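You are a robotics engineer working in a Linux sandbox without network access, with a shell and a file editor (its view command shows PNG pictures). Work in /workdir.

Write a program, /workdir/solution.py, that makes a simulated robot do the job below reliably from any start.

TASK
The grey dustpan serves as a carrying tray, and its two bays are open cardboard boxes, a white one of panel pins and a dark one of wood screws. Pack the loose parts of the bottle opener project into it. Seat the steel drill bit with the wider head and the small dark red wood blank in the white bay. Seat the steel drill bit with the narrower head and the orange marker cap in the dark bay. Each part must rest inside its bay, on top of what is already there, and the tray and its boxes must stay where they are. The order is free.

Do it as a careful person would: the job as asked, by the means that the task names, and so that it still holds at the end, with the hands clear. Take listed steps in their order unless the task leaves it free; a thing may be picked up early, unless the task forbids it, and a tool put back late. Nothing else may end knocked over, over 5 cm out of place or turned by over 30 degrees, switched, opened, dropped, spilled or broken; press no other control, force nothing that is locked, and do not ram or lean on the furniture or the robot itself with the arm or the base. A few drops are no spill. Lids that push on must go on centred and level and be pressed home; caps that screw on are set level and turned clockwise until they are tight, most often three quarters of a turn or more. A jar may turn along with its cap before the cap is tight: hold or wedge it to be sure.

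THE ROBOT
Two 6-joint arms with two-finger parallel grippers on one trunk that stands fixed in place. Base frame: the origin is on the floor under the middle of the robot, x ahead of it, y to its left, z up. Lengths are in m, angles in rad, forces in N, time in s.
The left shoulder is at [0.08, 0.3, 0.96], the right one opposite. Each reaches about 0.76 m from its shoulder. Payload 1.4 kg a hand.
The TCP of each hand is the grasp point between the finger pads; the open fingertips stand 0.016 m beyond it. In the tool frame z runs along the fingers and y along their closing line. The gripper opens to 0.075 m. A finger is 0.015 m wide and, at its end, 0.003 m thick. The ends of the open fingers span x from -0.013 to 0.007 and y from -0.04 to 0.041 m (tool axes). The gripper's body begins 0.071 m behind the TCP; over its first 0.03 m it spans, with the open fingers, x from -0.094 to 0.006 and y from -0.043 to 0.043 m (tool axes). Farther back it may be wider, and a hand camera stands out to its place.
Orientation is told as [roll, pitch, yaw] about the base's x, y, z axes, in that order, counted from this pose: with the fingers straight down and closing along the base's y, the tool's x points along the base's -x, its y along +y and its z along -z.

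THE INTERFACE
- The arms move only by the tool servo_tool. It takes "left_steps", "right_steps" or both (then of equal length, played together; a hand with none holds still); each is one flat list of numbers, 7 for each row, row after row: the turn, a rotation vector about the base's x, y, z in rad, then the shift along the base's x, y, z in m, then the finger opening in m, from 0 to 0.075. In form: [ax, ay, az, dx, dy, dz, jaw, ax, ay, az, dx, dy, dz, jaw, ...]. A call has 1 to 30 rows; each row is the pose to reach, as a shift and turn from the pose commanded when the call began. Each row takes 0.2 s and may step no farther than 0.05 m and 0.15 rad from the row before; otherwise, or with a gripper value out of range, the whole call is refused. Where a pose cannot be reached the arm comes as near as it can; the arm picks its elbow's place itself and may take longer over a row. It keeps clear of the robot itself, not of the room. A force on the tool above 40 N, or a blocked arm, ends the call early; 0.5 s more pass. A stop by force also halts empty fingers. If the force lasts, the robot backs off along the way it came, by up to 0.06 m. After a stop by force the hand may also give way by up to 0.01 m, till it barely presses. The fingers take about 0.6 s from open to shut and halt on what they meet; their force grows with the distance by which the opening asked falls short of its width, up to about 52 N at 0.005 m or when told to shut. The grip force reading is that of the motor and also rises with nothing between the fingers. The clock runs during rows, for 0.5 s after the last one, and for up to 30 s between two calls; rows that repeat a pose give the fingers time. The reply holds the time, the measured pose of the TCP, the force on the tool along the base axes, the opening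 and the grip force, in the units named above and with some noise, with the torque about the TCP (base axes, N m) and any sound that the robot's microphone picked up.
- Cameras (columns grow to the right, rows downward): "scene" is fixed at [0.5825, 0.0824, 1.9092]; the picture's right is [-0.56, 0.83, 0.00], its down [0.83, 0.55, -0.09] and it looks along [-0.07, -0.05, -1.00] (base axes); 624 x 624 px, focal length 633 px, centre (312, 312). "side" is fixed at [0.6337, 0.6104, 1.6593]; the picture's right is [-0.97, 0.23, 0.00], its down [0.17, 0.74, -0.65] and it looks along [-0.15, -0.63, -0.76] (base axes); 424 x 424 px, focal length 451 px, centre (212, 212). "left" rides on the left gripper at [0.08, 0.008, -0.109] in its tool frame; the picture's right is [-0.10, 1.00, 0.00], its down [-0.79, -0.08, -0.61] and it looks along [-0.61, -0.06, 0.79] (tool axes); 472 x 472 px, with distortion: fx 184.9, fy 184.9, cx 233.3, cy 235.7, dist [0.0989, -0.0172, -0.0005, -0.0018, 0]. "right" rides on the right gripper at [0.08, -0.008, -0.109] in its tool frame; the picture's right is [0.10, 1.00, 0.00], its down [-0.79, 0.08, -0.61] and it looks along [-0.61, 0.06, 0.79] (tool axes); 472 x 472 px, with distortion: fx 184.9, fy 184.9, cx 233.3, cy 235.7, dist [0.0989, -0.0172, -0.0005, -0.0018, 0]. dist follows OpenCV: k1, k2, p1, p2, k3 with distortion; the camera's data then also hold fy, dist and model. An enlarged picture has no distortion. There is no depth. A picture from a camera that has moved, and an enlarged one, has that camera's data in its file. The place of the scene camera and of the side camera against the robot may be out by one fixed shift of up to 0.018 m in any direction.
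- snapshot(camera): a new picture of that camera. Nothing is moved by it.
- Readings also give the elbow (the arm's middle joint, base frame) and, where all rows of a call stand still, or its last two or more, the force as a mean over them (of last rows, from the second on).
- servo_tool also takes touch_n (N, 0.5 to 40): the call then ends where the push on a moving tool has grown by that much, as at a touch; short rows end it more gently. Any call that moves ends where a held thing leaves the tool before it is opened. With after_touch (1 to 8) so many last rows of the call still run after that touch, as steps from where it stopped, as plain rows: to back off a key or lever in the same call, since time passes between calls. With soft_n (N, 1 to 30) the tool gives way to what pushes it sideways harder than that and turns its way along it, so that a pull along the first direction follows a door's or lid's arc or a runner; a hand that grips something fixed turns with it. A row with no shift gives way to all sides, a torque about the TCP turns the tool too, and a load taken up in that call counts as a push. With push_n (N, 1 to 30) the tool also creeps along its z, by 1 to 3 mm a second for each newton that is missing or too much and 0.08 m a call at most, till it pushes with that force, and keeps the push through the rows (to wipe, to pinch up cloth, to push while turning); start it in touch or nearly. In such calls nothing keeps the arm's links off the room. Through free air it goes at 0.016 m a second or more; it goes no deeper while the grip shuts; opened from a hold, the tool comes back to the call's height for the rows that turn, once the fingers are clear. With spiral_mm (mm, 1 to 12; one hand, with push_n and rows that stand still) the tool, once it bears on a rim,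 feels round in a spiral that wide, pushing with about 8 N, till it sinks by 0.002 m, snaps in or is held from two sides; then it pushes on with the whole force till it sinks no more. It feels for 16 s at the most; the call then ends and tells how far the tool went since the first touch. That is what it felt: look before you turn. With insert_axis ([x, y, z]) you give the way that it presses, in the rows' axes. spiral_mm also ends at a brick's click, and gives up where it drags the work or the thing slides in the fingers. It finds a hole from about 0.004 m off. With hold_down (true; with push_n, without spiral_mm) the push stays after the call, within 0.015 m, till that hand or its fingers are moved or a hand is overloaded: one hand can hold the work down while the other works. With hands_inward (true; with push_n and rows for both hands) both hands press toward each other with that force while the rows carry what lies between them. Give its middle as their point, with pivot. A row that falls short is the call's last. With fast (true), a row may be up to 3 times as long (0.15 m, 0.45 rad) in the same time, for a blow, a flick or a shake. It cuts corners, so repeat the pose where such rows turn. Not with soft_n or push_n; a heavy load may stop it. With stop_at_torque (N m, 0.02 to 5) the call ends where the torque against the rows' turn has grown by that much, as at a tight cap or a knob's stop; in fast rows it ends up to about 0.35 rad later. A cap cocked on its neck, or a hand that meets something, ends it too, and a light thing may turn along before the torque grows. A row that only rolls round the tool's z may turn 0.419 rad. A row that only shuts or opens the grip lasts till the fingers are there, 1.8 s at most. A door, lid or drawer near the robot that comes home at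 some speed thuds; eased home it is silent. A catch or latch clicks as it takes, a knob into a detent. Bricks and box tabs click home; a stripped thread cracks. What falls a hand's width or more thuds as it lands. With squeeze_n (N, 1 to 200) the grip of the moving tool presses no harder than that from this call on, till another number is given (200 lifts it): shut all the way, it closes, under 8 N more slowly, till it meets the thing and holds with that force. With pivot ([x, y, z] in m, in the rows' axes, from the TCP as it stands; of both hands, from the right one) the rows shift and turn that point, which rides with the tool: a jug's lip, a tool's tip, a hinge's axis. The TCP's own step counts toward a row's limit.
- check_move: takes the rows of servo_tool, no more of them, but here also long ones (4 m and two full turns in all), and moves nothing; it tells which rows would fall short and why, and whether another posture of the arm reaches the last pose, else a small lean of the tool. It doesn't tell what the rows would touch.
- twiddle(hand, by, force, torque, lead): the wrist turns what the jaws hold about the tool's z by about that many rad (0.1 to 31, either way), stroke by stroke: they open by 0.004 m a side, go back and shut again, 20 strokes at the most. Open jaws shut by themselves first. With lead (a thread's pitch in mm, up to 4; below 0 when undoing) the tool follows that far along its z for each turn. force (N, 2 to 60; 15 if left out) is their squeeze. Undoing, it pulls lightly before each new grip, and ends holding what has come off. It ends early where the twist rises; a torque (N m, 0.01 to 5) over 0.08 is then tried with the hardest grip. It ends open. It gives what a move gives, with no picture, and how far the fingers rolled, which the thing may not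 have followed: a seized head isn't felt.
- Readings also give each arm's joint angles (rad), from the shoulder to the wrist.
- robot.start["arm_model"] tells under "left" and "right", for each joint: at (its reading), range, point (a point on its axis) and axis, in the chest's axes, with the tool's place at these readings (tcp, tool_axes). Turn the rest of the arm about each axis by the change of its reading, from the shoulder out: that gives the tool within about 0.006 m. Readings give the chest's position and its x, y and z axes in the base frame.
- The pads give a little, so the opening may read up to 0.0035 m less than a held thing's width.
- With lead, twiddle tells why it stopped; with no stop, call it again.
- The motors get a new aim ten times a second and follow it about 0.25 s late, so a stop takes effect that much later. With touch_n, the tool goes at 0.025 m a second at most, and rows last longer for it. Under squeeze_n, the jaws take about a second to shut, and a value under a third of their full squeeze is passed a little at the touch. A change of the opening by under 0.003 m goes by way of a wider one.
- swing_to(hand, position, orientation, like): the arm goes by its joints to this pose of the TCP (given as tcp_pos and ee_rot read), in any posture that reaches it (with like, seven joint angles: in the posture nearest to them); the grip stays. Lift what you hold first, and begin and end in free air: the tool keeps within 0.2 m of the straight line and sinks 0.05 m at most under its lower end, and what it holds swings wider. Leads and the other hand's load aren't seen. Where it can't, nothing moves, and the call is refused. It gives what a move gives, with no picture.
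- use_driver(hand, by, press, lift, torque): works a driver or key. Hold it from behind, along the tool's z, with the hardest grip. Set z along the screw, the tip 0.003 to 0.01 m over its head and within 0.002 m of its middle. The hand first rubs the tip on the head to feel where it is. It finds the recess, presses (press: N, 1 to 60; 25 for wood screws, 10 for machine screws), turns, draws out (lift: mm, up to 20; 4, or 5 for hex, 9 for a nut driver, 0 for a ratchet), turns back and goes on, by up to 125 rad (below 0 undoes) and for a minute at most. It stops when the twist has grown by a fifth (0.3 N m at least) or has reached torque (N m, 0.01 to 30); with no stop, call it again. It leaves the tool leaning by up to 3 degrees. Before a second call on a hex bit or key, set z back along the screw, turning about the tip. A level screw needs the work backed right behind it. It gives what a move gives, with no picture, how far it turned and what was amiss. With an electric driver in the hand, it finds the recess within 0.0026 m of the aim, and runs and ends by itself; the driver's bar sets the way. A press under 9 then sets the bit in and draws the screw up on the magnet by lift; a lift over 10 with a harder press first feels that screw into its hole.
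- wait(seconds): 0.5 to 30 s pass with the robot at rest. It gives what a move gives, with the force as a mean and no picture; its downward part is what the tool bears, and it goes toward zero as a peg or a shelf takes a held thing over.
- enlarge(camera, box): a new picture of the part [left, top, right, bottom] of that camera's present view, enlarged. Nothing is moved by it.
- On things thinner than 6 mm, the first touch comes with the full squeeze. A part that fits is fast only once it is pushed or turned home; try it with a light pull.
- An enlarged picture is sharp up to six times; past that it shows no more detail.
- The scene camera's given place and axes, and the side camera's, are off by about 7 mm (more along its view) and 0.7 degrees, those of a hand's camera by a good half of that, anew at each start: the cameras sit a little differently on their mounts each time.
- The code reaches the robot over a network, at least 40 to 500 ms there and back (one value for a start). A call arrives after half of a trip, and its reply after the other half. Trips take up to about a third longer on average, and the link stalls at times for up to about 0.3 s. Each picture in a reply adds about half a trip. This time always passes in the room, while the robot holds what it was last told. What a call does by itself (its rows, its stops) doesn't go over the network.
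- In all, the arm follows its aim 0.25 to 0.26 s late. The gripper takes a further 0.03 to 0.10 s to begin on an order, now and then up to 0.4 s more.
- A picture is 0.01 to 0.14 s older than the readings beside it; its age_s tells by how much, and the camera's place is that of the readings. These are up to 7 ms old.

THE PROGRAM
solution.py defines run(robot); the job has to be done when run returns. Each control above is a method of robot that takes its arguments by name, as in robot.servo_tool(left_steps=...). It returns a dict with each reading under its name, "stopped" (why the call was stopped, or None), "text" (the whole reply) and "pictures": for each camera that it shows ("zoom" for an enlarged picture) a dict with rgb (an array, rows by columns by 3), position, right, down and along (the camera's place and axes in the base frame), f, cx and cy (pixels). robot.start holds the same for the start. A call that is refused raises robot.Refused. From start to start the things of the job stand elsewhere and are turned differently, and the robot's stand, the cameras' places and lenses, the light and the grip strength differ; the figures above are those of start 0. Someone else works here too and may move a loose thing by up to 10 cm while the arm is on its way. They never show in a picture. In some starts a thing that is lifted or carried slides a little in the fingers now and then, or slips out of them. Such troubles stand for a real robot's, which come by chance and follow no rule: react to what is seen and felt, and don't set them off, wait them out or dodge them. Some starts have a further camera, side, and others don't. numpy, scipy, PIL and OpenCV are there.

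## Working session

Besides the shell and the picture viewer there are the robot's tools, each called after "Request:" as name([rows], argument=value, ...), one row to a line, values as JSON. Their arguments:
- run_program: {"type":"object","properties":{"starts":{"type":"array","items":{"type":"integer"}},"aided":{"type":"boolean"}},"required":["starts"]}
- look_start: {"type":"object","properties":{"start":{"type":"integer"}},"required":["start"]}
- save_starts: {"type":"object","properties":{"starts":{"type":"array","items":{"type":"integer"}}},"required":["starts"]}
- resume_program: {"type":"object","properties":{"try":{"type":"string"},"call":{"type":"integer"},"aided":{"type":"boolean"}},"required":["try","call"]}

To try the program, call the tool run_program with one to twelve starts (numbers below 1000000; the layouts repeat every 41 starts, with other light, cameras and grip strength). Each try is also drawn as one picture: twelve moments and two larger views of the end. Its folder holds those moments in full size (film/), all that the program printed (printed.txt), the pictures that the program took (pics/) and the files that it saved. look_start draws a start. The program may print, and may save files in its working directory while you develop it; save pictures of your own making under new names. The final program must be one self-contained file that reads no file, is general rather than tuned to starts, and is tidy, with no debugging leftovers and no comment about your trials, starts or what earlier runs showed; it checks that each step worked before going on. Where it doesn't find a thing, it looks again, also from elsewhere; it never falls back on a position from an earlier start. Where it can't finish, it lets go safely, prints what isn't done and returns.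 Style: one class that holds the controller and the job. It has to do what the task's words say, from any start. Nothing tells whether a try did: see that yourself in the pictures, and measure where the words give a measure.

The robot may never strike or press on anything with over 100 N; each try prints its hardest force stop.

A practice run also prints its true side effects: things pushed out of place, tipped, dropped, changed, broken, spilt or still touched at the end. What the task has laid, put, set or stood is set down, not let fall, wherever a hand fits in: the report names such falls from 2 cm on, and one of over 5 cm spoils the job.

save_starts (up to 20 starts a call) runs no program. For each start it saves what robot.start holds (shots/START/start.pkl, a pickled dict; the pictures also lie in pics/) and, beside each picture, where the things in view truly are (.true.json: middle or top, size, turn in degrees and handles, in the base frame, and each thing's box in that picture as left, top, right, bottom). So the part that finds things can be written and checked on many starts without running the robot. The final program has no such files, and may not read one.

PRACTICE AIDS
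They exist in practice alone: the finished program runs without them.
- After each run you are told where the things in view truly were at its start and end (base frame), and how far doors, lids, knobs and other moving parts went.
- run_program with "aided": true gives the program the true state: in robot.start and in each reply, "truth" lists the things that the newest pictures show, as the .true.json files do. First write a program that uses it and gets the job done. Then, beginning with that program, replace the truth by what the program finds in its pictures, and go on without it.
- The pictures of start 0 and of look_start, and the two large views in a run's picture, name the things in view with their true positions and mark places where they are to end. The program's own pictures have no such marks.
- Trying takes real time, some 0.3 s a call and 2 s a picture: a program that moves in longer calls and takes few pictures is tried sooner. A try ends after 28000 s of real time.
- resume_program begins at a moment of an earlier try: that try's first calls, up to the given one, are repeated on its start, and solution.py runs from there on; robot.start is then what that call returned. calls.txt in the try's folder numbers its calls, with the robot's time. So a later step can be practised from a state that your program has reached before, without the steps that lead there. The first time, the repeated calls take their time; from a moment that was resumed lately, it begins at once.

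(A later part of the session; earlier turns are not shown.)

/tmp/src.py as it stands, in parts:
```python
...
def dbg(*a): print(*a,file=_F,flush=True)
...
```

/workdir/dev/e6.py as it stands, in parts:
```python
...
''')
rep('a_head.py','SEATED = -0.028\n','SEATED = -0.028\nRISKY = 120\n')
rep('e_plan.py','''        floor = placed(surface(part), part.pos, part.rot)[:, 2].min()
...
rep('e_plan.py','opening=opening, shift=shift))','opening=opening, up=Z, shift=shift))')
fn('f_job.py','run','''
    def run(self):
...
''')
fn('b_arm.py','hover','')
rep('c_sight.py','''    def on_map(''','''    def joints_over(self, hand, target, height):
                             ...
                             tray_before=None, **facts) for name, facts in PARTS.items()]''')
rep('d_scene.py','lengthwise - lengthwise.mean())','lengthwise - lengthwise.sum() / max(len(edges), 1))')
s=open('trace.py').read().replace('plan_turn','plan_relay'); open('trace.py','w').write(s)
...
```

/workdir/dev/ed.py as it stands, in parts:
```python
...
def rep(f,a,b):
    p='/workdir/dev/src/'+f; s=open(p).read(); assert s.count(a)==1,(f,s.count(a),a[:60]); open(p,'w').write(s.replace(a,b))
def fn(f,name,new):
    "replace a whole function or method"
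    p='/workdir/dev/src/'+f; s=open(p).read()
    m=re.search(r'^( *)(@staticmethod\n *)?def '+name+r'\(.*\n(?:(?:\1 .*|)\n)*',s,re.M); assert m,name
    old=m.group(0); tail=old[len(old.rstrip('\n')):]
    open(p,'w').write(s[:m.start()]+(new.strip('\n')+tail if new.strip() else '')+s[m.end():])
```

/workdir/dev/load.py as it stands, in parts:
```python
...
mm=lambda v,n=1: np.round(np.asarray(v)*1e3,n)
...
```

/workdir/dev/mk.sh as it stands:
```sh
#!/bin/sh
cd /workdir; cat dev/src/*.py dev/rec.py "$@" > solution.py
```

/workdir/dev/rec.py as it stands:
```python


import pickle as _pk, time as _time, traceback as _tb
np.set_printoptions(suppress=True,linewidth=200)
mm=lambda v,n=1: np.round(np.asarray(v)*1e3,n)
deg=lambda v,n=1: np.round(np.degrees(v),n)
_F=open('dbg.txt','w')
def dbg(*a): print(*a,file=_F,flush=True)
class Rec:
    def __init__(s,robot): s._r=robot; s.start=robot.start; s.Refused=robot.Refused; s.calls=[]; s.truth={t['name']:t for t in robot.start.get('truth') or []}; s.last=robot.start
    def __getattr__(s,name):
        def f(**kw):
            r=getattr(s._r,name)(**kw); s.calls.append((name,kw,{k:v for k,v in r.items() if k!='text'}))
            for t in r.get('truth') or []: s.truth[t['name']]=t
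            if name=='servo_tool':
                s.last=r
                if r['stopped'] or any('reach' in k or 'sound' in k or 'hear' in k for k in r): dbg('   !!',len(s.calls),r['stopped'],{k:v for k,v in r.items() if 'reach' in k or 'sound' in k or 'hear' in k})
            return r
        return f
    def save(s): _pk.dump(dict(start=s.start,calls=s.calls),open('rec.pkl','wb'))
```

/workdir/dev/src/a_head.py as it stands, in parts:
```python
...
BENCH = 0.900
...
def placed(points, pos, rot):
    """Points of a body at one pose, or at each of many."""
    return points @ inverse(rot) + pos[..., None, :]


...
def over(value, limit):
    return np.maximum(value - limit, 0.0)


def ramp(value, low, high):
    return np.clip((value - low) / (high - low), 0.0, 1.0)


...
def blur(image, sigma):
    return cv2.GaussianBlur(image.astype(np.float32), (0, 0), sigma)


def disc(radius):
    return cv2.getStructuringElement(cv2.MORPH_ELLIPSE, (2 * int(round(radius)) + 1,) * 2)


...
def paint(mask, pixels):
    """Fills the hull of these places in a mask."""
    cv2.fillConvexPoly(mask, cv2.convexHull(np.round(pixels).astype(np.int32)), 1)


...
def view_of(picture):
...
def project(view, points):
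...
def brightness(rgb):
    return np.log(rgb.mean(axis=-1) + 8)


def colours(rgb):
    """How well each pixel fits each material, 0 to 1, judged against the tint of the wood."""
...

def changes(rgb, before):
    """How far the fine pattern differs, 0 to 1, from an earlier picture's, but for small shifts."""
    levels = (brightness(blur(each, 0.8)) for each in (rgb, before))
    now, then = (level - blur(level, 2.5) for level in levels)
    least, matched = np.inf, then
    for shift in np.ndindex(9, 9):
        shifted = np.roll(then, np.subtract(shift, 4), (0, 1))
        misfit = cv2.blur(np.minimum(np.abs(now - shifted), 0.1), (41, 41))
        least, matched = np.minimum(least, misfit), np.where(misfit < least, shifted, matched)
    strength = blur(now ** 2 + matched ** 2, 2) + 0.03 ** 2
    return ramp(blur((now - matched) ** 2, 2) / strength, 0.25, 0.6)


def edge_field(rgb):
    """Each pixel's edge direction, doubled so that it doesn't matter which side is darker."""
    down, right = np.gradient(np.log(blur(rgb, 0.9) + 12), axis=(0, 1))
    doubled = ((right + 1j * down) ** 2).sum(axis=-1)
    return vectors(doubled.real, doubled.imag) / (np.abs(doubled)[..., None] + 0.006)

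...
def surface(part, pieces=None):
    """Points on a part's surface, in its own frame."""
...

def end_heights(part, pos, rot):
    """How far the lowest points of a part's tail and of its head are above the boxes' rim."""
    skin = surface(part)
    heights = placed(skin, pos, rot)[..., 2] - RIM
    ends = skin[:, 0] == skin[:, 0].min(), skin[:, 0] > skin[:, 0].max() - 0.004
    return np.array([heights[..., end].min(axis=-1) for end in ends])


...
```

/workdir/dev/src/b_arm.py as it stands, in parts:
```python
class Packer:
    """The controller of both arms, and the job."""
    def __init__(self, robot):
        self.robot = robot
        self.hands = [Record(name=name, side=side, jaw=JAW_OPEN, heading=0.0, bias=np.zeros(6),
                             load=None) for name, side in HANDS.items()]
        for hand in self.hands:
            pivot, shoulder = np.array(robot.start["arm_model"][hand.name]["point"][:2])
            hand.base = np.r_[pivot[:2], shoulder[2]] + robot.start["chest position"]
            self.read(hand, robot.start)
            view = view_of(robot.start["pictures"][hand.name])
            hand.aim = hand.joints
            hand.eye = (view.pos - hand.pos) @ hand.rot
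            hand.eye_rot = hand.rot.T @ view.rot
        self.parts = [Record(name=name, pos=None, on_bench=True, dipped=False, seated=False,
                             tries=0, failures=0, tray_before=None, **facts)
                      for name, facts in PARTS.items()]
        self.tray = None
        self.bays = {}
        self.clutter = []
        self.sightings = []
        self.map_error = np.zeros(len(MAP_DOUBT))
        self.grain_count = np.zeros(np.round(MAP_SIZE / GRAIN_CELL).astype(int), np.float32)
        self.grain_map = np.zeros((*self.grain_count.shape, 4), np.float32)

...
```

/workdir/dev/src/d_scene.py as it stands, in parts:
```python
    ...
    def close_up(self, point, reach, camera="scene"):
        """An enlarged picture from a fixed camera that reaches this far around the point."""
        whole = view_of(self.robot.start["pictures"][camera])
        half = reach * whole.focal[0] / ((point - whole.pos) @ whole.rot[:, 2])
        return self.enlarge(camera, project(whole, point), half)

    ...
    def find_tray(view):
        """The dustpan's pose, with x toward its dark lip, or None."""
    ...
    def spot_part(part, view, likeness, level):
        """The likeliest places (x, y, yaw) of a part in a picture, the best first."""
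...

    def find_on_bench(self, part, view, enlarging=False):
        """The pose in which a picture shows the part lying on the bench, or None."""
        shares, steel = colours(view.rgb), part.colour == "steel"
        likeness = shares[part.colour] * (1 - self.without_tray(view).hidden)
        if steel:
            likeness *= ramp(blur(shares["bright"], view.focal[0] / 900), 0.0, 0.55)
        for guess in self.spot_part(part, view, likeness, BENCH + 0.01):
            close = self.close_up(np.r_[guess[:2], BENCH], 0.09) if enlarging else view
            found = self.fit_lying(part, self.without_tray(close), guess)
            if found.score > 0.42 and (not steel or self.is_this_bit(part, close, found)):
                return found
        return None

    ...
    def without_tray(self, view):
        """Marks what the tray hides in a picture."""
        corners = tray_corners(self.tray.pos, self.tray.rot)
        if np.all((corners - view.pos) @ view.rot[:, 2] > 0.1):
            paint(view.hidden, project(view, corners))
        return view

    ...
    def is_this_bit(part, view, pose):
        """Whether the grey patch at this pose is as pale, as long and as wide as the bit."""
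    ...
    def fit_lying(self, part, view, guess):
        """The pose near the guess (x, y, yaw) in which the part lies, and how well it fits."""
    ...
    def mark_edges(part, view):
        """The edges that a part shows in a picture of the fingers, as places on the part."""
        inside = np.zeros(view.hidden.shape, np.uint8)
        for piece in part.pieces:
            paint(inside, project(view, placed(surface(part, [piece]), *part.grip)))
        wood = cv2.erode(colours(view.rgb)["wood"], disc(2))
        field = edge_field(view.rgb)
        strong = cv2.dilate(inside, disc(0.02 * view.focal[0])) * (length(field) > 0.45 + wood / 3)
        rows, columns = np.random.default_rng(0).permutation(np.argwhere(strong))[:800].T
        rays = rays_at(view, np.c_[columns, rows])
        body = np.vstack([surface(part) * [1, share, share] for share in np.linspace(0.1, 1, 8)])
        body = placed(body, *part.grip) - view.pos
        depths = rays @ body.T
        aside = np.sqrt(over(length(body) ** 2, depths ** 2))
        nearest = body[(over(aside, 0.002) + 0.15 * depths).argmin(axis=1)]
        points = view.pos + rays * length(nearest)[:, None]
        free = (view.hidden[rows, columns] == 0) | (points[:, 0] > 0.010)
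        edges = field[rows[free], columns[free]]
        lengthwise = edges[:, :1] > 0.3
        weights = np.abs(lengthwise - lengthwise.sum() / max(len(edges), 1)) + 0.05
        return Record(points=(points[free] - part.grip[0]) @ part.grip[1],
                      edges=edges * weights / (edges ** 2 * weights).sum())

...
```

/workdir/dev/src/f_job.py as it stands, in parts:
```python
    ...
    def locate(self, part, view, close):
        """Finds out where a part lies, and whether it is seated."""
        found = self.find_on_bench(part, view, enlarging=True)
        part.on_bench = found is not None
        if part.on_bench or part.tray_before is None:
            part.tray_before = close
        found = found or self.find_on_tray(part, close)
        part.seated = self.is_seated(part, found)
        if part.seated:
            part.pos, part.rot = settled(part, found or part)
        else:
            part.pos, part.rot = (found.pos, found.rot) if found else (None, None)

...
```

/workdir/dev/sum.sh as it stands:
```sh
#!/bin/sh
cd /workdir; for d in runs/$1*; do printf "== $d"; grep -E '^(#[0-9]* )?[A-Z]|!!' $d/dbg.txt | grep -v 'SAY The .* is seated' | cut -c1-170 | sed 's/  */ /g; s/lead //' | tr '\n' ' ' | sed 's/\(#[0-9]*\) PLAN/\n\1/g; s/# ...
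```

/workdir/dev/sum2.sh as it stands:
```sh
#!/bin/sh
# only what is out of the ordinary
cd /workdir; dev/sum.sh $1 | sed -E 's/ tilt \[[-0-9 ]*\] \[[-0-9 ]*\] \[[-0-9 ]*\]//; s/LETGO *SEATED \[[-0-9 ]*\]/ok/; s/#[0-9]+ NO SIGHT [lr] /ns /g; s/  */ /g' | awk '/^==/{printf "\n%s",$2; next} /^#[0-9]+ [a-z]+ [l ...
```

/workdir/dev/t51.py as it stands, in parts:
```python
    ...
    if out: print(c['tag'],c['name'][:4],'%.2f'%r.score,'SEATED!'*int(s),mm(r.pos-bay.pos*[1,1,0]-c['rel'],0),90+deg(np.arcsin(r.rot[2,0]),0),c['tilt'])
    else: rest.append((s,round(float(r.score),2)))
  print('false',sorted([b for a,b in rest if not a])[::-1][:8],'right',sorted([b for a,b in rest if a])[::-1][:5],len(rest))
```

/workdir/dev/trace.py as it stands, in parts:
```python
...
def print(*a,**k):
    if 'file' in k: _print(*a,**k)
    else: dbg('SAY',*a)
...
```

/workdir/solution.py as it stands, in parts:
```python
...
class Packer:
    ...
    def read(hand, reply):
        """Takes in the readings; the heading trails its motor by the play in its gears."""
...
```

View /workdir/dev/t.png

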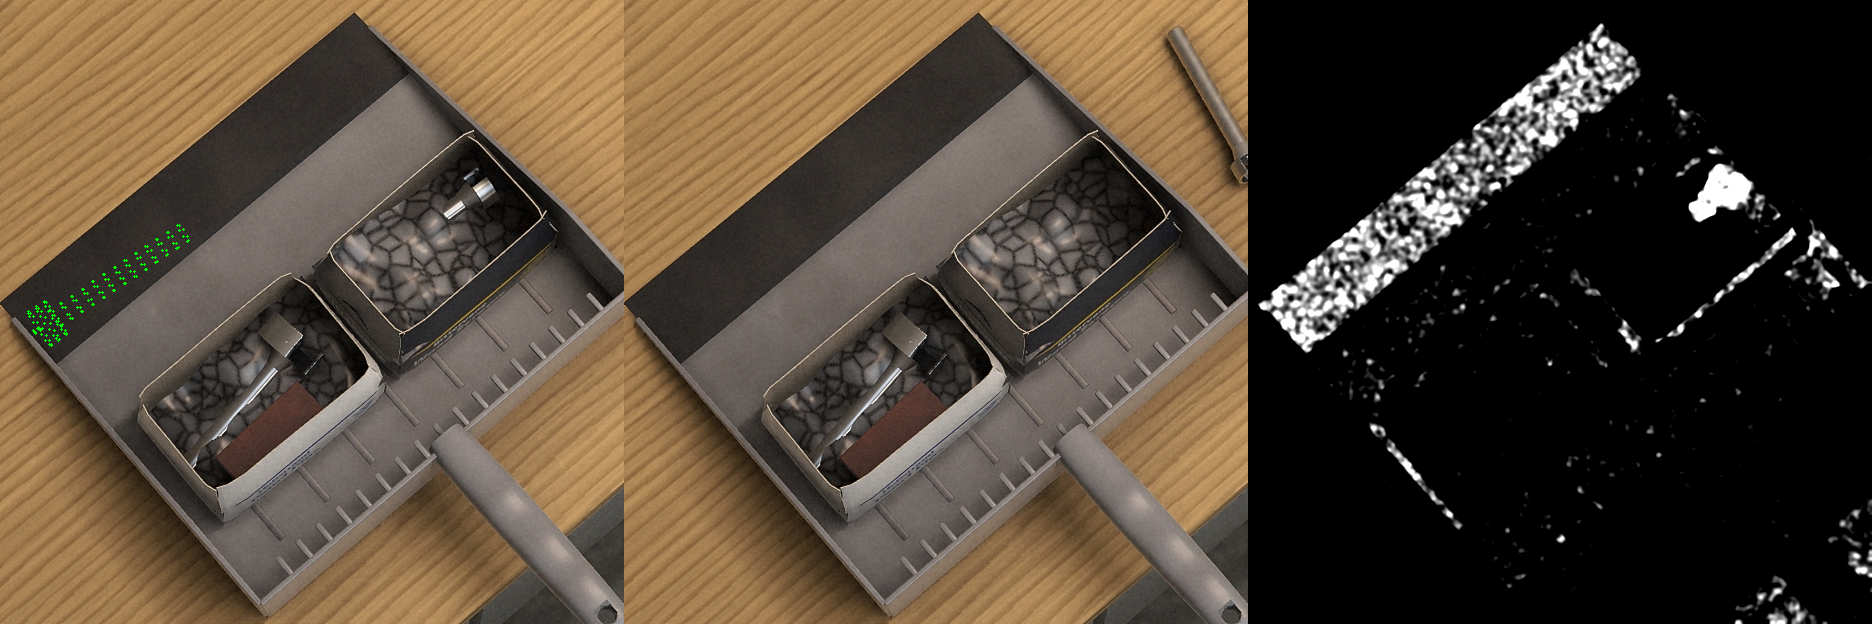

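```bash
cd /workdir/dev; cp -r src src_031; cat ed.py load.py; head -20 t38.py; python t51.py > /tmp/t51_old.txt 2>&1; tail -30 /tmp/t51_old.txt
```

```text
import re
def rep(f,a,b):
    p='/workdir/dev/src/'+f; s=open(p).read(); assert s.count(a)==1,(f,s.count(a),a[:60]); open(p,'w').write(s.replace(a,b))
def fn(f,name,new):
    "replace a whole function or method"
    p='/workdir/dev/src/'+f; s=open(p).read()
    m=re.search(r'^( *)(@staticmethod\n *)?def '+name+r'\(.*\n(?:(?:\1 .*|)\n)*',s,re.M); assert m,name
    old=m.group(0); tail=old[len(old.rstrip('\n')):]
    open(p,'w').write(s[:m.start()]+(new.strip('\n')+tail if new.strip() else '')+s[m.end():])
import glob,pickle,sys,time
exec(compile(''.join(open(f).read() for f in sorted(glob.glob('/workdir/dev/src/*.py'))),'/workdir/dev/all.py','exec'))
open('/workdir/dev/all.py','w').write(''.join(open(f).read() for f in sorted(glob.glob('/workdir/dev/src/*.py'))))
np.set_printoptions(suppress=True,linewidth=200)
mm=lambda v,n=1: np.round(np.asarray(v)*1e3,n)
deg=lambda v,n=1: np.round(np.degrees(v),n)
from load import *
def cases(pat='*'):
    for f in sorted(glob.glob(f'ontray_{pat}.pkl')): yield from pickle.load(open(f,'rb'))
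def changes2(view,before):
    now, then = (brightness(blur(each.rgb, 0.8)) for each in (view, before))
    now, then = (x-blur(x,2.5) for x in (now,then))
    least, matched = np.full(now.shape, np.inf,'f'), then
    for shift in np.ndindex(13, 13):
        shifted = np.roll(then, np.subtract(shift, 6), (0, 1))
        misfit = cv2.blur(np.minimum(np.abs(now - shifted), 0.1), (41, 41))
        matched=np.where(misfit<least,shifted,matched); least=np.minimum(least,misfit)
    return blur((now-matched)**2,2)/(blur(now**2+matched**2,2)+.03**2)
if __name__=='__main__':
  ims=[]
  for c in cases():
    if c['rel'][2]>.93 or c['tag'] in('017/53','016/43'):
        v,b=view_of(c['after']),view_of(c['before']); P=Packer.__new__(Packer); P.tray=P.find_tray(view_of(c['whole'])); bay=P.find_bays(b)[PARTS[c['name']]['bay']]
        uv=project(v,placed(grid(np.arange(-150,150)*.00055,np.arange(-90,90)*.00055,0),bay.pos,bay.rot))
        ims.append(np.vstack([sample(x,uv) for x in (v.rgb[...,::-1]*1.4,changes(v,b)[...,None]*np.ones(3)*255,changes2(v,b)[...,None]*np.ones(3)*255)]))
  cv2.imwrite('t.png',np.hstack(ims))
015/10 wide 0.64  [-2.  1. -1.] 66.0 63
018/42 wide 0.61  [5. 9. 4.] 132.0 132
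018/42 narr 0.65  [-2.  4.  2.] 132.0 133
018/46 wide 0.70  [-3.  7. 10.] 138.0 134
018/46 narr 0.73  [0. 1. 2.] 132.0 133
018/50 wide 0.71  [-1.  6. 10.] 138.0 134
018/50 narr 0.68  [-0.  1.  2.] 132.0 133
021/130 wide 0.82  [-4.  4. -2.] 69.0 63
021/89 wide 0.76  [-1.  3. -8.] 75.0 63
021/94 wide 0.84  [-0.  3. -0.] 63.0 60
025/207 wide 0.70  [-4. -8. 10.] 138.0 135
025/207 narr 0.72  [-2.  3.  2.] 132.0 133
025/208 wide 0.66  [-6. -2.  8.] 138.0 133
025/208 narr 0.76  [-3.  0.  1.] 132.0 134
025/209 wide 0.73  [-3. -1.  4.] 138.0 134
025/209 narr 0.62  [-2.  2.  2.] 126.0 127
025/211 wide 0.76  [-2.  1.  4.] 138.0 134
025/211 narr 0.76  [-3. -1.  2.] 132.0 133
false [0.49, 0.45, 0.4, 0.37, 0.36, 0.36, 0.33, 0.3] right [0.54, 0.49, 0.45, 0.44, 0.43] 60
```

```bash
cd /workdir/dev; python - <<'E'
import pickle,glob,re,numpy as np
c=pickle.load(open('ontray_026_start94.pkl','rb'))[0]; print(c.keys(),c['name'],c['tag'],c['rel'])
E
cat > collect8.py <<'E'
"negatives from unaided traced runs: tray close-ups around the last let-go of each bit"
import pickle,glob,re,numpy as np,sys,os
for d in sorted(sum((glob.glob(f'/workdir/runs/{r}_*') for r in sys.argv[1:]),[])):
    if not os.path.exists(d+'/rec.pkl'): continue
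    D=pickle.load(open(d+'/rec.pkl','rb')); C=D['calls']
    idx=[i for i in range(1,len(C)) if C[i][0]=='enlarge' and C[i-1][0]=='snapshot' and C[i-1][1]['camera']=='scene']
    last={}; cur=None
    for l in open(d+'/dbg.txt'):
        if m:=re.match(r'#(\d+) PLAN (\w+)',l): cur=(m[2],int(m[1]))
        if m:=re.match(r'#(\d+) LETGO',l): last[cur[0]]=(cur[1],int(m[1]))
    out=[]
    for k,name in (('wide','wide drill bit'),('narr','narrow drill bit')):
        if k not in last: continue
        a,b=last[k]; i=max(j for j in idx if j<a); j=min(j for j in idx if j>b)
        out.append(dict(name=name,tag=os.path.basename(d).replace('_start','/'),rel=np.array([0,0,.917]),tilt=90,before=C[i][2]['pictures']['zoom'],after=C[j][2]['pictures']['zoom'],whole=C[i-1][2]['pictures']['scene']))
    pickle.dump(out,open('ontray_'+os.path.basename(d)+'.pkl','wb'))
E
python collect8.py 019 028 030 031; ls ontray_* | wc -l; df -h /workdir | tail -1
sed -i "s/else: rest.append((s,round(float(r.score),2)))/else:\n        rest.append((s,round(float(r.score),2)))\n        if not s and r.score>.42: print('  false',c['tag'],c['name'][:4],'%.2f'%r.score,mm(r.pos-bay.pos*[1,1,0],0),90+deg(np.arcsin(r.rot[2,0]),0))/" t51.py
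time python t51.py > /tmp/t51_old.txt 2>&1; grep false /tmp/t51_old.txt
```

```text
dict_keys(['name', 'whole', 'before', 'after', 'rel', 'tilt', 'tag']) wide drill bit 026/94 [0.004 0.008 0.919]
81
/dev/vda        252G   20G   62G  24% /
  false 026/217 wide 0.49 [ 11.   8. 942.] 66.0
  false 026/94 wide 0.45 [  6.   4. 942.] 66.0
  false 028/21 wide 0.48 [ -3.   6. 938.] 72.0
  false 028/27 wide 0.51 [  2.   4. 935.] 75.0
  false 030/39 narr 0.43 [119. 136. 914.] 99.0
  false 031/321 wide 0.48 [  1.   4. 940.] 69.0
  false 031/321 narr 0.64 [ 96. 133. 912.] 96.0
  false 031/329 wide 0.52 [ -2.   4. 942.] 66.0
false [0.64, 0.52, 0.51, 0.49, 0.48, 0.48, 0.45, 0.43] right [0.54, 0.49, 0.45, 0.44, 0.44] 146
real	5m17.359s
user	5m34.853s
sys	0m17.857s
```

```bash
cd /workdir/dev; python - <<'E'
from ed import *
fn('a_head.py','changes','''
def changes(rgb, before):
    """How far the fine pattern differs, 0 to 1, from an earlier picture's.

    Small shifts don't count, nor does the camera's noise, which weighs most where it is dark.
    """
    levels = [brightness(blur(each, 0.8)) for each in (rgb, before)]
    now, then = (level - blur(level, 2.5) for level in levels)
    least, matched = np.inf, then
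    for shift in np.ndindex(9, 9):
        shifted = np.roll(then, np.subtract(shift, 4), (0, 1))
        misfit = cv2.blur(np.minimum(np.abs(now - shifted), 0.1), (41, 41))
        least, matched = np.minimum(least, misfit), np.where(misfit < least, shifted, matched)
    light = np.exp(blur(np.maximum(*levels), 2))
    noise = np.median(np.abs(now - matched) * light) / light
    strength = blur(now ** 2 + matched ** 2, 2) + np.maximum(3.5 * noise, 0.03) ** 2
    return ramp(blur((now - matched) ** 2, 2) / strength, 0.25, 0.6)
''')
fn('d_scene.py','find_on_bench','''
    def find_on_bench(self, part, view, overview=False):
        """The pose in which a picture shows the part lying on the bench, or None.

        An overview passes over the look-alikes that one has shown while the part lay elsewhere.
        """
        shares, steel = colours(view.rgb), part.colour == "steel"
        likeness = shares[part.colour] * (1 - self.without_tray(view).hidden)
        if steel:
            likeness *= ramp(blur(shares["bright"], view.focal[0] / 900), 0.0, 0.55)
        unexplained = over(likeness, overview * part.look_alikes)
        for guess in self.spot_part(part, view, unexplained, BENCH + 0.01):
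            close = self.close_up(np.r_[guess[:2], BENCH], 0.09) if overview else view
            found = self.fit_lying(part, self.without_tray(close), guess)
            if found.score > 0.42 and (not steel or self.is_this_bit(part, close, found)):
                if overview:
                    own = silhouette(view, part, found.pos, found.rot, 0.02)
                    part.look_alikes = cv2.dilate(likeness, disc(2)) * (1 - own)
                return found
        return None
''')
rep('a_head.py','''def end_heights(part''','''def silhouette(view, part, pos, rot, margin):
    """A mask of what a part covers in a picture, widened by this angle."""
    mask = np.zeros(view.hidden.shape, np.uint8)
    for piece in part.pieces:
        paint(mask, project(view, placed(surface(part, [piece]), pos, rot)))
    return cv2.dilate(mask, disc(margin * view.focal[0]))


def end_heights(part''')
rep('d_scene.py','''        inside = np.zeros(view.hidden.shape, np.uint8)
        for piece in part.pieces:
            paint(inside, project(view, placed(surface(part, [piece]), *part.grip)))
        wood''','''        wood''')
rep('d_scene.py','cv2.dilate(inside, disc(0.02 * view.focal[0])) *','silhouette(view, part, *part.grip, 0.02) *')
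rep('b_arm.py','tries=0, failures=0, tray_before=None, **facts)','tries=0, failures=0, tray_before=None, look_alikes=0.0, **facts)')
rep('f_job.py','enlarging=True','overview=True')
E
time python t51.py > /tmp/t51_new.txt 2>&1; cat /tmp/t51_new.txt
```

```text
015/10 wide 0.64  [-2.  0. -1.] 66.0 63
018/42 wide 0.62  [5. 9. 4.] 132.0 132
018/42 narr 0.65  [-2.  4.  2.] 132.0 133
018/46 wide 0.69  [-3.  7. 10.] 138.0 134
018/46 narr 0.73  [0. 1. 2.] 132.0 133
018/50 wide 0.71  [-1.  6. 10.] 138.0 134
018/50 narr 0.67  [-1.  1.  2.] 132.0 133
021/130 wide 0.82  [-4.  4. -2.] 69.0 63
021/89 wide 0.77  [-1.  3. -8.] 75.0 63
021/94 wide 0.84  [-0.  3. -0.] 63.0 60
025/207 wide 0.70  [-4. -8. 10.] 138.0 135
025/207 narr 0.72  [-3.  3.  2.] 132.0 133
025/208 wide 0.66  [-6. -2.  8.] 138.0 133
025/208 narr 0.76  [-3.  0.  1.] 132.0 134
025/209 wide 0.73  [-3. -1.  4.] 138.0 134
025/209 narr 0.62  [-2.  2.  2.] 126.0 127
025/211 wide 0.72  [-1.  0.  4.] 138.0 134
025/211 narr 0.76  [-3. -1.  2.] 132.0 133
  false 026/217 wide 0.49 [ 11.   8. 942.] 66.0
  false 026/94 wide 0.45 [  6.   3. 942.] 66.0
  false 028/21 wide 0.47 [ -3.   6. 938.] 72.0
  false 028/27 wide 0.51 [  2.   4. 935.] 75.0
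  false 031/321 wide 0.46 [  1.   4. 940.] 69.0
  false 031/329 wide 0.52 [ -2.   4. 942.] 66.0
false [0.52, 0.51, 0.49, 0.47, 0.46, 0.45, 0.4, 0.39] right [0.54, 0.49, 0.45, 0.44, 0.43] 145
real	2m50.592s
user	3m4.297s
sys	0m17.720s
```

```bash
cd /workdir/dev; python - <<'E'
from ed import *
rep('d_scene.py','over(likeness, overview * part.look_alikes)','over(likeness, part.look_alikes) if overview else likeness')
E
cat > t71.py <<'E'
from load import *
import os
for d in sorted(glob.glob('/workdir/runs/03[01]_*')):
    D=pickle.load(open(d+'/rec.pkl','rb')); C=D['calls']
    W=[c[2]['pictures']['scene'] for c in C if c[0]=='snapshot' and c[1]['camera']=='scene']
    Zs=[c[2]['pictures']['zoom'] for c in C if c[0]=='enlarge' and c[1]['camera']=='scene']
    P=Packer(Record(start=D['start'])); P.tray=P.find_tray(view_of(W[0])); it=iter(Zs[1:])
    P.close_up=lambda *a: view_of(next(it))
    ok=[P.find_on_bench(p,view_of(W[1]),True) is not None for p in P.parts]
    left=[]; sp=P.spot_part
    P.spot_part=lambda *a: left.append([mm(g[:2],0).tolist() for g in sp(*a)]) or []
    for p in P.parts: P.find_on_bench(p,view_of(W[-1]),True)
    a=left; left=[]
    for p in P.parts: P.find_on_bench(p,view_of(W[0]),True)
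    print(os.path.basename(d),all(ok),a,[len(l) for l in left])
E
python t71.py
```

```text
030_start29 True [[[262.0, 454.0], [222.0, 434.0]], [], [[264.0, 454.0], [220.0, 436.0], [268.0, -340.0]], []] [1, 1, 1, 1]
030_start30 True [[[314.0, -432.0]], [], [[316.0, -434.0]], []] [1, 1, 1, 1]
030_start31 True [[[322.0, -396.0]], [], [[322.0, -396.0]], []] [1, 1, 1, 1]
030_start32 True [[[294.0, 450.0]], [], [[294.0, 450.0]], []] [1, 1, 1, 1]
030_start33 True [[[276.0, -424.0]], [], [[276.0, -424.0]], []] [1, 1, 1, 1]
030_start34 True [[], [], [], []] [1, 1, 1, 1]
030_start35 True [[[300.0, 412.0]], [], [[302.0, 412.0], [304.0, -416.0]], []] [1, 1, 1, 1]
030_start36 True [[[292.0, 462.0], [298.0, -376.0]], [], [[290.0, 460.0], [276.0, -366.0]], []] [1, 1, 1, 1]
030_start37 True [[], [], [], []] [1, 1, 1, 1]
030_start38 True [[], [], [], []] [1, 1, 1, 1]
030_start39 True [[[266.0, -488.0], [220.0, -462.0]], [], [[264.0, -484.0]], []] [1, 1, 1, 1]
030_start40 True [[[268.0, 450.0], [254.0, -360.0], [296.0, -384.0]], [], [[270.0, 450.0], [254.0, -362.0]], []] [1, 1, 1, 1]
031_start307 True [[[310.0, -476.0]], [], [[310.0, -476.0]], []] [1, 1, 1, 1]
031_start308 True [[], [], [], []] [1, 1, 1, 1]
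031_start311 True [[], [], [], []] [1, 1, 1, 1]
031_start321 True [[[290.0, -422.0]], [], [[290.0, -422.0]], []] [1, 1, 1, 1]
031_start323 True [[[254.0, -438.0]], [], [[256.0, -440.0]], []] [1, 1, 1, 1]
031_start325 True [[], [], [], []] [1, 1, 1, 1]
031_start328 True [[[268.0, 404.0]], [], [[270.0, 408.0]], []] [1, 1, 1, 1]
031_start329 True [[[302.0, -412.0]], [], [[298.0, -424.0]], []] [1, 1, 1, 1]
031_start330 True [[[304.0, 442.0], [350.0, -392.0]], [], [[330.0, 480.0], [304.0, 442.0], [322.0, -382.0]], []] [1, 1, 1, 1]
031_start331 True [[[318.0, 408.0]], [], [[320.0, 408.0]], []] [1, 1, 1, 1]
031_start335 True [[], [], [[278.0, -402.0]], []] [1, 1, 1, 1]
031_start340 True [[[294.0, -430.0]], [], [[294.0, -430.0]], []] [1, 1, 1, 1]
```

```bash
cd /workdir; for k in "lie where" "slipped" "didn't close" "get down" "sits badly" "cut short"; do echo "$k: $(grep -l "$k" runs/0{15,16,17,19,2,3}*/{dbg,printed}.txt 2>/dev/null | cut -d/ -f2 | sort -u | tr '\n' ' ')"; done; ls -d runs/0{15,16,17,19,2,3}* | wc -l; cat dev/faults.py dev/fa.py
```

```text
lie where: 024_start207 024_start208 024_start209 024_start211 026_start217 028_start22 028_start24 031_start307 
slipped: 
didn't close: 024_start207 026_start217 028_start20 
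get down: 024_start207 024_start208 024_start209 024_start211 025_start211 026_start217 028_start20 
sits badly: 023_start171 
cut short: 
101

class Faulty(Traced):
    todo=None
    def fault(s,part,*kinds):
        if s.todo is None:
            import os; s.rng=np.random.default_rng(int(abs(s.robot.start['pictures']['scene']['position'][0])*1e6)); s.todo={k:list(v) for k,v in FAULTS.items()}
        q=s.todo.get(part.name[:4])
        if q and q[0] in kinds: dbg(s.n(),'FAULT',q[0]); return q.pop(0)
    def squeeze(s,h,n): s.read(h,s.robot.servo_tool(**{h.name+'_steps':[0]*7*3,'squeeze_n':n}))
    def drop(s,h): s.set_jaw(h,h.width+.012); s.set_jaw(h,0)
    def carry(s,h,target,aside=0.0):
        part=h.load; f=hasattr(target,'place') and s.fault(part,*(('weak1','drop1','early') if aside else ('weak2','drop2','mid')))
        if f in('weak1','weak2'):
            s.squeeze(h,WEAK)
            try: return Traced.carry(s,h,target,aside)
            finally: dbg(s.n(),'WEAK',mm(h.width),s.tr(part),I(mm(h.pos))); s.squeeze(h,200); dbg('THEN',I(mm(h.pos)))
        if f in('drop1','drop2'): s.drop(h); raise RuntimeError('injected')
        if f in('mid','early'):
            old=s.travel; s.travel=lambda h,g: old(h,h.aim+s.rng.uniform(.4,.95)*(g-h.aim)); Traced.carry(s,h,target,aside); del s.travel
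            s.drop(h); raise RuntimeError('injected')
        return Traced.carry(s,h,target,aside)
    def steer(s,h,pos,**k):
        if 'up' in k and 'under' in k:
            part=h.load; f=s.fault(part,'drop3','prop','block','weak3')
            if f=='drop3': s.drop(h); raise RuntimeError('injected')
            if f=='weak3':
                s.squeeze(h,WEAK); r=Traced.steer(s,h,pos,**k); s.squeeze(h,200); return r
            if f:
                ax=s.load_pose(h).rot[:,0]*[1,1,0]; r=Traced.steer(s,h,pos+unit(ax)*(.02 if len(part.pieces)>1 else .04),**k)
                return r*(f=='block')
        return Traced.steer(s,h,pos,**k)
    def pack(s,part):
        if s.fault(part,'blind'): part.pos=None
        if s.fault(part,'move'):
            g=s.plan(part); h=g.hand; old=part.pos,part.rot; s.pick(part,g,g)
            for _ in range(500):
                a=s.rng.uniform(0,7); d=s.rng.uniform(.04,.1)*np.array([np.cos(a),np.sin(a),0]); R=about(Z,s.rng.uniform(-1.2,1.2))
                t=Record(pos=g.pos+d,rot=R@g.rot,up=Z); q=Record(pos=t.pos+t.rot@part.grip[0],rot=t.rot@part.grip[1]); pts=placed(surface(part),q.pos,q.rot)
                if s.pose_cost(h,t.pos[None],t.rot[None],g.opening,s.obstacles(part))[0]<8 and clearance(pts,s.obstacles(part)[1:]).min()>.008 and pts[:,0].min()>s.tray.pos[0]-.12: break
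            else: t=g
            part.refuge=t; s.withdraw(h); part.pos,part.rot=old
        return Traced.pack(s,part)
WEAK=1
FAULTS=dict(wide=['prop'],narr=['prop'])
```

```bash
cd /workdir; dev/sum2.sh 028 | grep -A4 "start2[02]" | cut -c1-330; grep -n "SAY\|FOUND" runs/026_start217/dbg.txt | head
```

```text
runs/028_start20
  #42 wide l w10 3 13 #42 TURN 10[-32 -11 103][-38 -18 0] LETGO #75 FOUND wide True [-71 143 913] t99 
  #78 wide l w10 2 9 LETGO #126 FOUND wide False [4 4 942] t66 
  #129 wide r w10 22 18 #129 TURN None SAY Setback (wide drill bit): the fingers didn't close on it LETGO None None #153 FOUND wide False [4 4 942] t66 
  #156 wide r w10 22 18 #156 TURN None SAY Setback (wide drill bit): the fingers didn't close on it LETGO None None #179 FOUND wide False [4 4 942] t66 
--
runs/028_start22 wiw10:3/12
  #93 wood l w56 5 10 SAY Setback (wood blank): it doesn't lie where it was seen 
 wow56:5/10 naw10:1/8 maw13:1/4
runs/028_start23 wiw10:3/10 wow21:5/9 naw10:1/5 maw13:0/3
runs/028_start24 wiw10:3/11
33:#81 FOUND wide True [-75 228 913] t99 [-74 232 912]t99
61:#133 FOUND wide False [11 8 942] t66 [12 8 919]t99
74:SAY Setback (wide drill bit): the fingers don't get down to it
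79:#161 FOUND wide False [11 4 942] t66 [11 8 919]t99
92:SAY Setback (wide drill bit): the fingers didn't close on it
193:SAY Setback (wide drill bit): it isn't to be seen
207:SAY Setback (wide drill bit): there is no safe way to take it
221:SAY Setback (wide drill bit): there is no safe way to take it
238:SAY Setback (wide drill bit): it doesn't lie where it was seen
337:SAY Setback (wide drill bit): it isn't to be seen
```

```bash
cd /workdir; cat > dev/fa.py <<'E'
WEAK=1
FAULTS=dict(wide=['move','early'],wood=['move'],narr=['move','prop'],mark=['early','blind'])
E
dev/mk.sh dev/trace.py dev/faults.py dev/fa.py; python -c "import ast;ast.parse(open('solution.py').read())"
```

```text
(no output)
```

Request:
run_program(starts=[209,211,344,347], aided=true)

```text
start 209: the program ran to its end; ended at 564 s after 383 calls; force stops 0; side effects: none; picture: runs/032_start209/film.png
truly, at the start (base frame, m): 35 mm Forstner bit middle [0.588, 0.158, 0.912], turned -90.0 degrees; box of panel pins middle [0.62, 0.0, 0.93], turned -90.0 degrees; red hardwood blank middle [0.583, 0.267, 0.91], turned 76.0 degrees; 20 mm Forstner bit middle [0.633, -0.231, 0.908], turned -90.0 degrees; box of wood screws middle [0.62, -0.113, 0.93], turned -90.0 degrees; orange marker cap middle [0.521, -0.256, 0.906], turned 0.0 degrees; black marker cap middle [0.582, -0.424, 0.907], turned -167.0 degrees; wax tin middle [0.632, 0.4, 0.916], turned -90.0 degrees; wax tin lid middle [0.632, 0.4, 0.931], turned -90.0 degrees; black marker middle [0.596, -0.482, 0.906], turned -167.0 degrees; dustpan middle [0.582, -0.051, 0.932], turned 0.0 degrees; top tool unit drawer middle [0.709, -0.36, 0.779], slid to 0.0 (shut 0.0, open 0.475); cotton rag middle [0.645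, 0.608, 0.901], its own corners [[0.532, 0.697, 0.901], [0.554, 0.501, 0.901], [0.751, 0.522, 0.901], [0.729, 0.718, 0.901]], 100% lying open; second tool unit drawer middle [0.709, -0.36, 0.635], slid to 0.0 (shut 0.0, open 0.475); left finish cupboard door middle [0.511, 0.459, 0.511], turned to 0.0 degrees (shut 0.0, open 108.0); right finish cupboard door middle [0.511, 0.121, 0.511], turned to 0.0 degrees (shut 0.0, open 108.0)
truly, at the end (base frame, m): 35 mm Forstner bit middle [0.631, -0.008, 0.919], turned 164.0 degrees; box of panel pins middle [0.621, -0.001, 0.93], turned -90.0 degrees; red hardwood blank middle [0.608, -0.006, 0.918], turned 76.0 degrees; 20 mm Forstner bit middle [0.627, -0.107, 0.914], turned 12.0 degrees; box of wood screws middle [0.62, -0.113, 0.93], turned -90.0 degrees; orange marker cap middle [0.647, -0.113, 0.917], turned -22.0 degrees; black marker cap middle [0.582, -0.424, 0.907], turned -167.0 degrees; black marker middle [0.596, -0.482, 0.906], turned -167.0 degrees; wax tin lid middle [0.632, 0.4, 0.931], turned -90.0 degrees; wax tin middle [0.632, 0.4, 0.916], turned -90.0 degrees; cotton rag middle [0.645, 0.608, 0.901], its own corners [[0.532, 0.697, 0.901], [0.554, 0.501, 0.901], [0.751, 0.522, 0.901], [0.729, 0.718, 0.901]], 100% lying open
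truly, parts that move: top tool unit drawer slides from 0 (shut) to 475 (open) mm: 0 at the start, 0 to 0 on the way, 0 at the end; second tool unit drawer slides from 0 (shut) to 475 (open) mm: 0 at the start, 0 to 0 on the way, 0 at the end; left finish cupboard door turns from 0 (shut) to 108 (open) degrees: 0 at the start, 0 to 0 on the way, 0 at the end; right finish cupboard door turns from 0 (shut) to 108 (open) degrees: 0 at the start, 0 to 0 on the way, 0 at the end; third tool unit drawer slides from 0 (shut) to 475 (open) mm: 0 at the start, 0 to 0 on the way, 0 at the end

start 211: the program ran to its end; ended at 3020 s after 1102 calls; force stops 0; side effects: dustpan tipped; screw box tipped; marker/cap on the floor; dustpan on the floor; bit on the floor; spilled 165 ml or g; picture: runs/032_start211/film.png
truly, at the start (base frame, m): 35 mm Forstner bit middle [0.588, 0.208, 0.912], turned -90.0 degrees; box of panel pins middle [0.62, 0.05, 0.93], turned -90.0 degrees; red hardwood blank middle [0.677, 0.355, 0.91], turned -24.0 degrees; 20 mm Forstner bit middle [0.633, -0.181, 0.908], turned -90.0 degrees; box of wood screws middle [0.62, -0.063, 0.93], turned -90.0 degrees; orange marker cap middle [0.521, -0.206, 0.906], turned 0.0 degrees; black marker cap middle [0.582, -0.374, 0.907], turned -167.0 degrees; black marker middle [0.596, -0.432, 0.906], turned -167.0 degrees; wax tin middle [0.632, 0.45, 0.916], turned -90.0 degrees; wax tin lid middle [0.632, 0.45, 0.931], turned -90.0 degrees; top tool unit drawer middle [0.709, -0.31, 0.779], slid to 0.0 (shut 0.0, open 0.475); dustpan middle [0.582, -0.001, 0.932], turned 0.0 degrees; second tool unit drawer middle [0.709, -0.31, 0.635], slid to 0.0 (shut 0.0, open 0.475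); right finish cupboard door middle [0.511, 0.171, 0.511], turned to 0.0 degrees (shut 0.0, open 108.0); cotton rag middle [0.645, 0.658, 0.901], its own corners [[0.532, 0.747, 0.901], [0.554, 0.551, 0.901], [0.751, 0.572, 0.901], [0.729, 0.768, 0.901]], 100% lying open; left finish cupboard door middle [0.511, 0.509, 0.511], turned to 0.0 degrees (shut 0.0, open 108.0)
truly, at the end (base frame, m): 35 mm Forstner bit middle [0.335, -0.286, 0.013], turned 175.0 degrees; box of panel pins middle [0.224, -0.255, 0.03], turned -101.0 degrees; red hardwood blank middle [0.218, -0.23, 0.02], turned -101.0 degrees; 20 mm Forstner bit middle [0.113, -0.271, 0.008], turned 42.0 degrees; box of wood screws middle [0.237, -0.457, 0.036], turned -140.0 degrees; orange marker cap middle [0.373, -0.213, 0.007], turned 54.0 degrees; black marker cap middle [0.582, -0.374, 0.907], turned -167.0 degrees; black marker middle [0.596, -0.432, 0.906], turned -167.0 degrees; wax tin lid middle [0.632, 0.45, 0.931], turned -90.0 degrees; wax tin middle [0.632, 0.45, 0.916], turned -90.0 degrees
truly, parts that move: top tool unit drawer slides from 0 (shut) to 475 (open) mm: 0 at the start, 0 to 0 on the way, 0 at the end; second tool unit drawer slides from 0 (shut) to 475 (open) mm: 0 at the start, 0 to 0 on the way, -0 at the end; right finish cupboard door turns from 0 (shut) to 108 (open) degrees: 0 at the start, 0 to 0 on the way, 0 at the end; left finish cupboard door turns from 0 (shut) to 108 (open) degrees: 0 at the start, 0 to 0 on the way, 0 at the end; third tool unit drawer slides from 0 (shut) to 475 (open) mm: 0 at the start, 0 to 0 on the way, 0 at the end

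start 344: the program ran to its end; ended at 586 s after 421 calls; force stops 0; side effects: none; picture: runs/032_start344/film.png
truly, at the start (base frame, m): 35 mm Forstner bit middle [0.588, 0.158, 0.912], turned -90.0 degrees; box of panel pins middle [0.62, 0.0, 0.93], turned -90.0 degrees; red hardwood blank middle [0.684, 0.258, 0.91], turned 111.0 degrees; 20 mm Forstner bit middle [0.633, -0.231, 0.908], turned -90.0 degrees; box of wood screws middle [0.62, -0.113, 0.93], turned -90.0 degrees; orange marker cap middle [0.521, -0.256, 0.906], turned 0.0 degrees; black marker cap middle [0.582, -0.424, 0.907], turned -167.0 degrees; wax tin middle [0.632, 0.4, 0.916], turned -90.0 degrees; wax tin lid middle [0.632, 0.4, 0.931], turned -90.0 degrees; black marker middle [0.596, -0.482, 0.906], turned -167.0 degrees; top tool unit drawer middle [0.709, -0.36, 0.779], slid to 0.0 (shut 0.0, open 0.475); dustpan middle [0.582, -0.051, 0.932], turned 0.0 degrees; cotton rag middle [0.645, 0.608, 0.901], its own corners [[0.532, 0.697, 0.901], [0.554, 0.501, 0.901], [0.751, 0.522, 0.901], [0.729, 0.718, 0.901]], 100% lying open; second tool unit drawer middle [0.709, -0.36, 0.635], slid to 0.0 (shut 0.0, open 0.475); left finish cupboard door middle [0.511, 0.459, 0.511], turned to 0.0 degrees (shut 0.0, open 108.0); right finish cupboard door middle [0.511, 0.121, 0.511], turned to 0.0 degrees (shut 0.0, open 108.0)
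truly, at the end (base frame, m): 35 mm Forstner bit middle [0.637, -0.006, 0.919], turned 40.0 degrees; box of panel pins middle [0.62, -0.001, 0.93], turned -89.0 degrees; red hardwood blank middle [0.601, -0.015, 0.918], turned 91.0 degrees; 20 mm Forstner bit middle [0.628, -0.109, 0.915], turned 4.0 degrees; box of wood screws middle [0.62, -0.113, 0.93], turned -90.0 degrees; orange marker cap middle [0.645, -0.115, 0.914], turned -178.0 degrees; black marker cap middle [0.582, -0.424, 0.907], turned -167.0 degrees; black marker middle [0.596, -0.482, 0.906], turned -167.0 degrees; wax tin lid middle [0.632, 0.4, 0.931], turned -90.0 degrees; wax tin middle [0.632, 0.4, 0.916], turned -90.0 degrees; cotton rag middle [0.645, 0.608, 0.901], its own corners [[0.532, 0.697, 0.901], [0.554, 0.501, 0.901], [0.751, 0.522, 0.901], [0.729, 0.718, 0.901]], 100% lying open
truly, parts that move: top tool unit drawer slides from 0 (shut) to 475 (open) mm: 0 at the start, 0 to 0 on the way, 0 at the end; second tool unit drawer slides from 0 (shut) to 475 (open) mm: 0 at the start, 0 to 0 on the way, 0 at the end; left finish cupboard door turns from 0 (shut) to 108 (open) degrees: 0 at the start, 0 to 0 on the way, 0 at the end; right finish cupboard door turns from 0 (shut) to 108 (open) degrees: 0 at the start, 0 to 0 on the way, 0 at the end

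start 347: the program ran to its end; ended at 661 s after 443 calls; force stops 0; side effects: none; picture: runs/032_start347/film.png
truly, at the start (base frame, m): 35 mm Forstner bit middle [0.588, 0.158, 0.912], turned -90.0 degrees; box of panel pins middle [0.62, 0.0, 0.93], turned -90.0 degrees; red hardwood blank middle [0.733, 0.13, 0.91], turned -80.0 degrees; 20 mm Forstner bit middle [0.633, -0.231, 0.908], turned -90.0 degrees; box of wood screws middle [0.62, -0.113, 0.93], turned -90.0 degrees; orange marker cap middle [0.521, -0.256, 0.906], turned 0.0 degrees; black marker cap middle [0.582, -0.424, 0.907], turned -167.0 degrees; wax tin middle [0.632, 0.4, 0.916], turned -90.0 degrees; wax tin lid middle [0.632, 0.4, 0.931], turned -90.0 degrees; black marker middle [0.596, -0.482, 0.906], turned -167.0 degrees; top tool unit drawer middle [0.709, -0.36, 0.779], slid to 0.0 (shut 0.0, open 0.475); dustpan middle [0.582, -0.051, 0.932], turned 0.0 degrees; cotton rag middle [0.645, 0.608, 0.901], its own corners [[0.532, 0.697, 0.901], [0.554, 0.501, 0.901], [0.751, 0.522, 0.901], [0.729, 0.718, 0.901]], 100% lying open; second tool unit drawer middle [0.709, -0.36, 0.635], slid to 0.0 (shut 0.0, open 0.475); left finish cupboard door middle [0.511, 0.459, 0.511], turned to 0.0 degrees (shut 0.0, open 108.0); right finish cupboard door middle [0.511, 0.121, 0.511], turned to 0.0 degrees (shut 0.0, open 108.0)
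truly, at the end (base frame, m): 35 mm Forstner bit middle [0.64, -0.006, 0.919], turned -3.0 degrees; box of panel pins middle [0.62, -0.001, 0.93], turned -90.0 degrees; red hardwood blank middle [0.603, -0.017, 0.918], turned -89.0 degrees; 20 mm Forstner bit middle [0.619, -0.118, 0.915], turned -36.0 degrees; box of wood screws middle [0.62, -0.113, 0.93], turned -90.0 degrees; orange marker cap middle [0.639, -0.125, 0.914], turned 171.0 degrees; black marker cap middle [0.582, -0.424, 0.907], turned -167.0 degrees; black marker middle [0.596, -0.482, 0.906], turned -167.0 degrees; wax tin lid middle [0.632, 0.4, 0.931], turned -90.0 degrees; wax tin middle [0.632, 0.4, 0.916], turned -90.0 degrees
truly, parts that move: top tool unit drawer slides from 0 (shut) to 475 (open) mm: 0 at the start, 0 to 0 on the way, 0 at the end; second tool unit drawer slides from 0 (shut) to 475 (open) mm: 0 at the start, 0 to 0 on the way, 0 at the end; left finish cupboard door turns from 0 (shut) to 108 (open) degrees: 0 at the start, 0 to 0 on the way, 0 at the end; right finish cupboard door turns from 0 (shut) to 108 (open) degrees: 0 at the start, 0 to 0 on the way, 0 at the end
```

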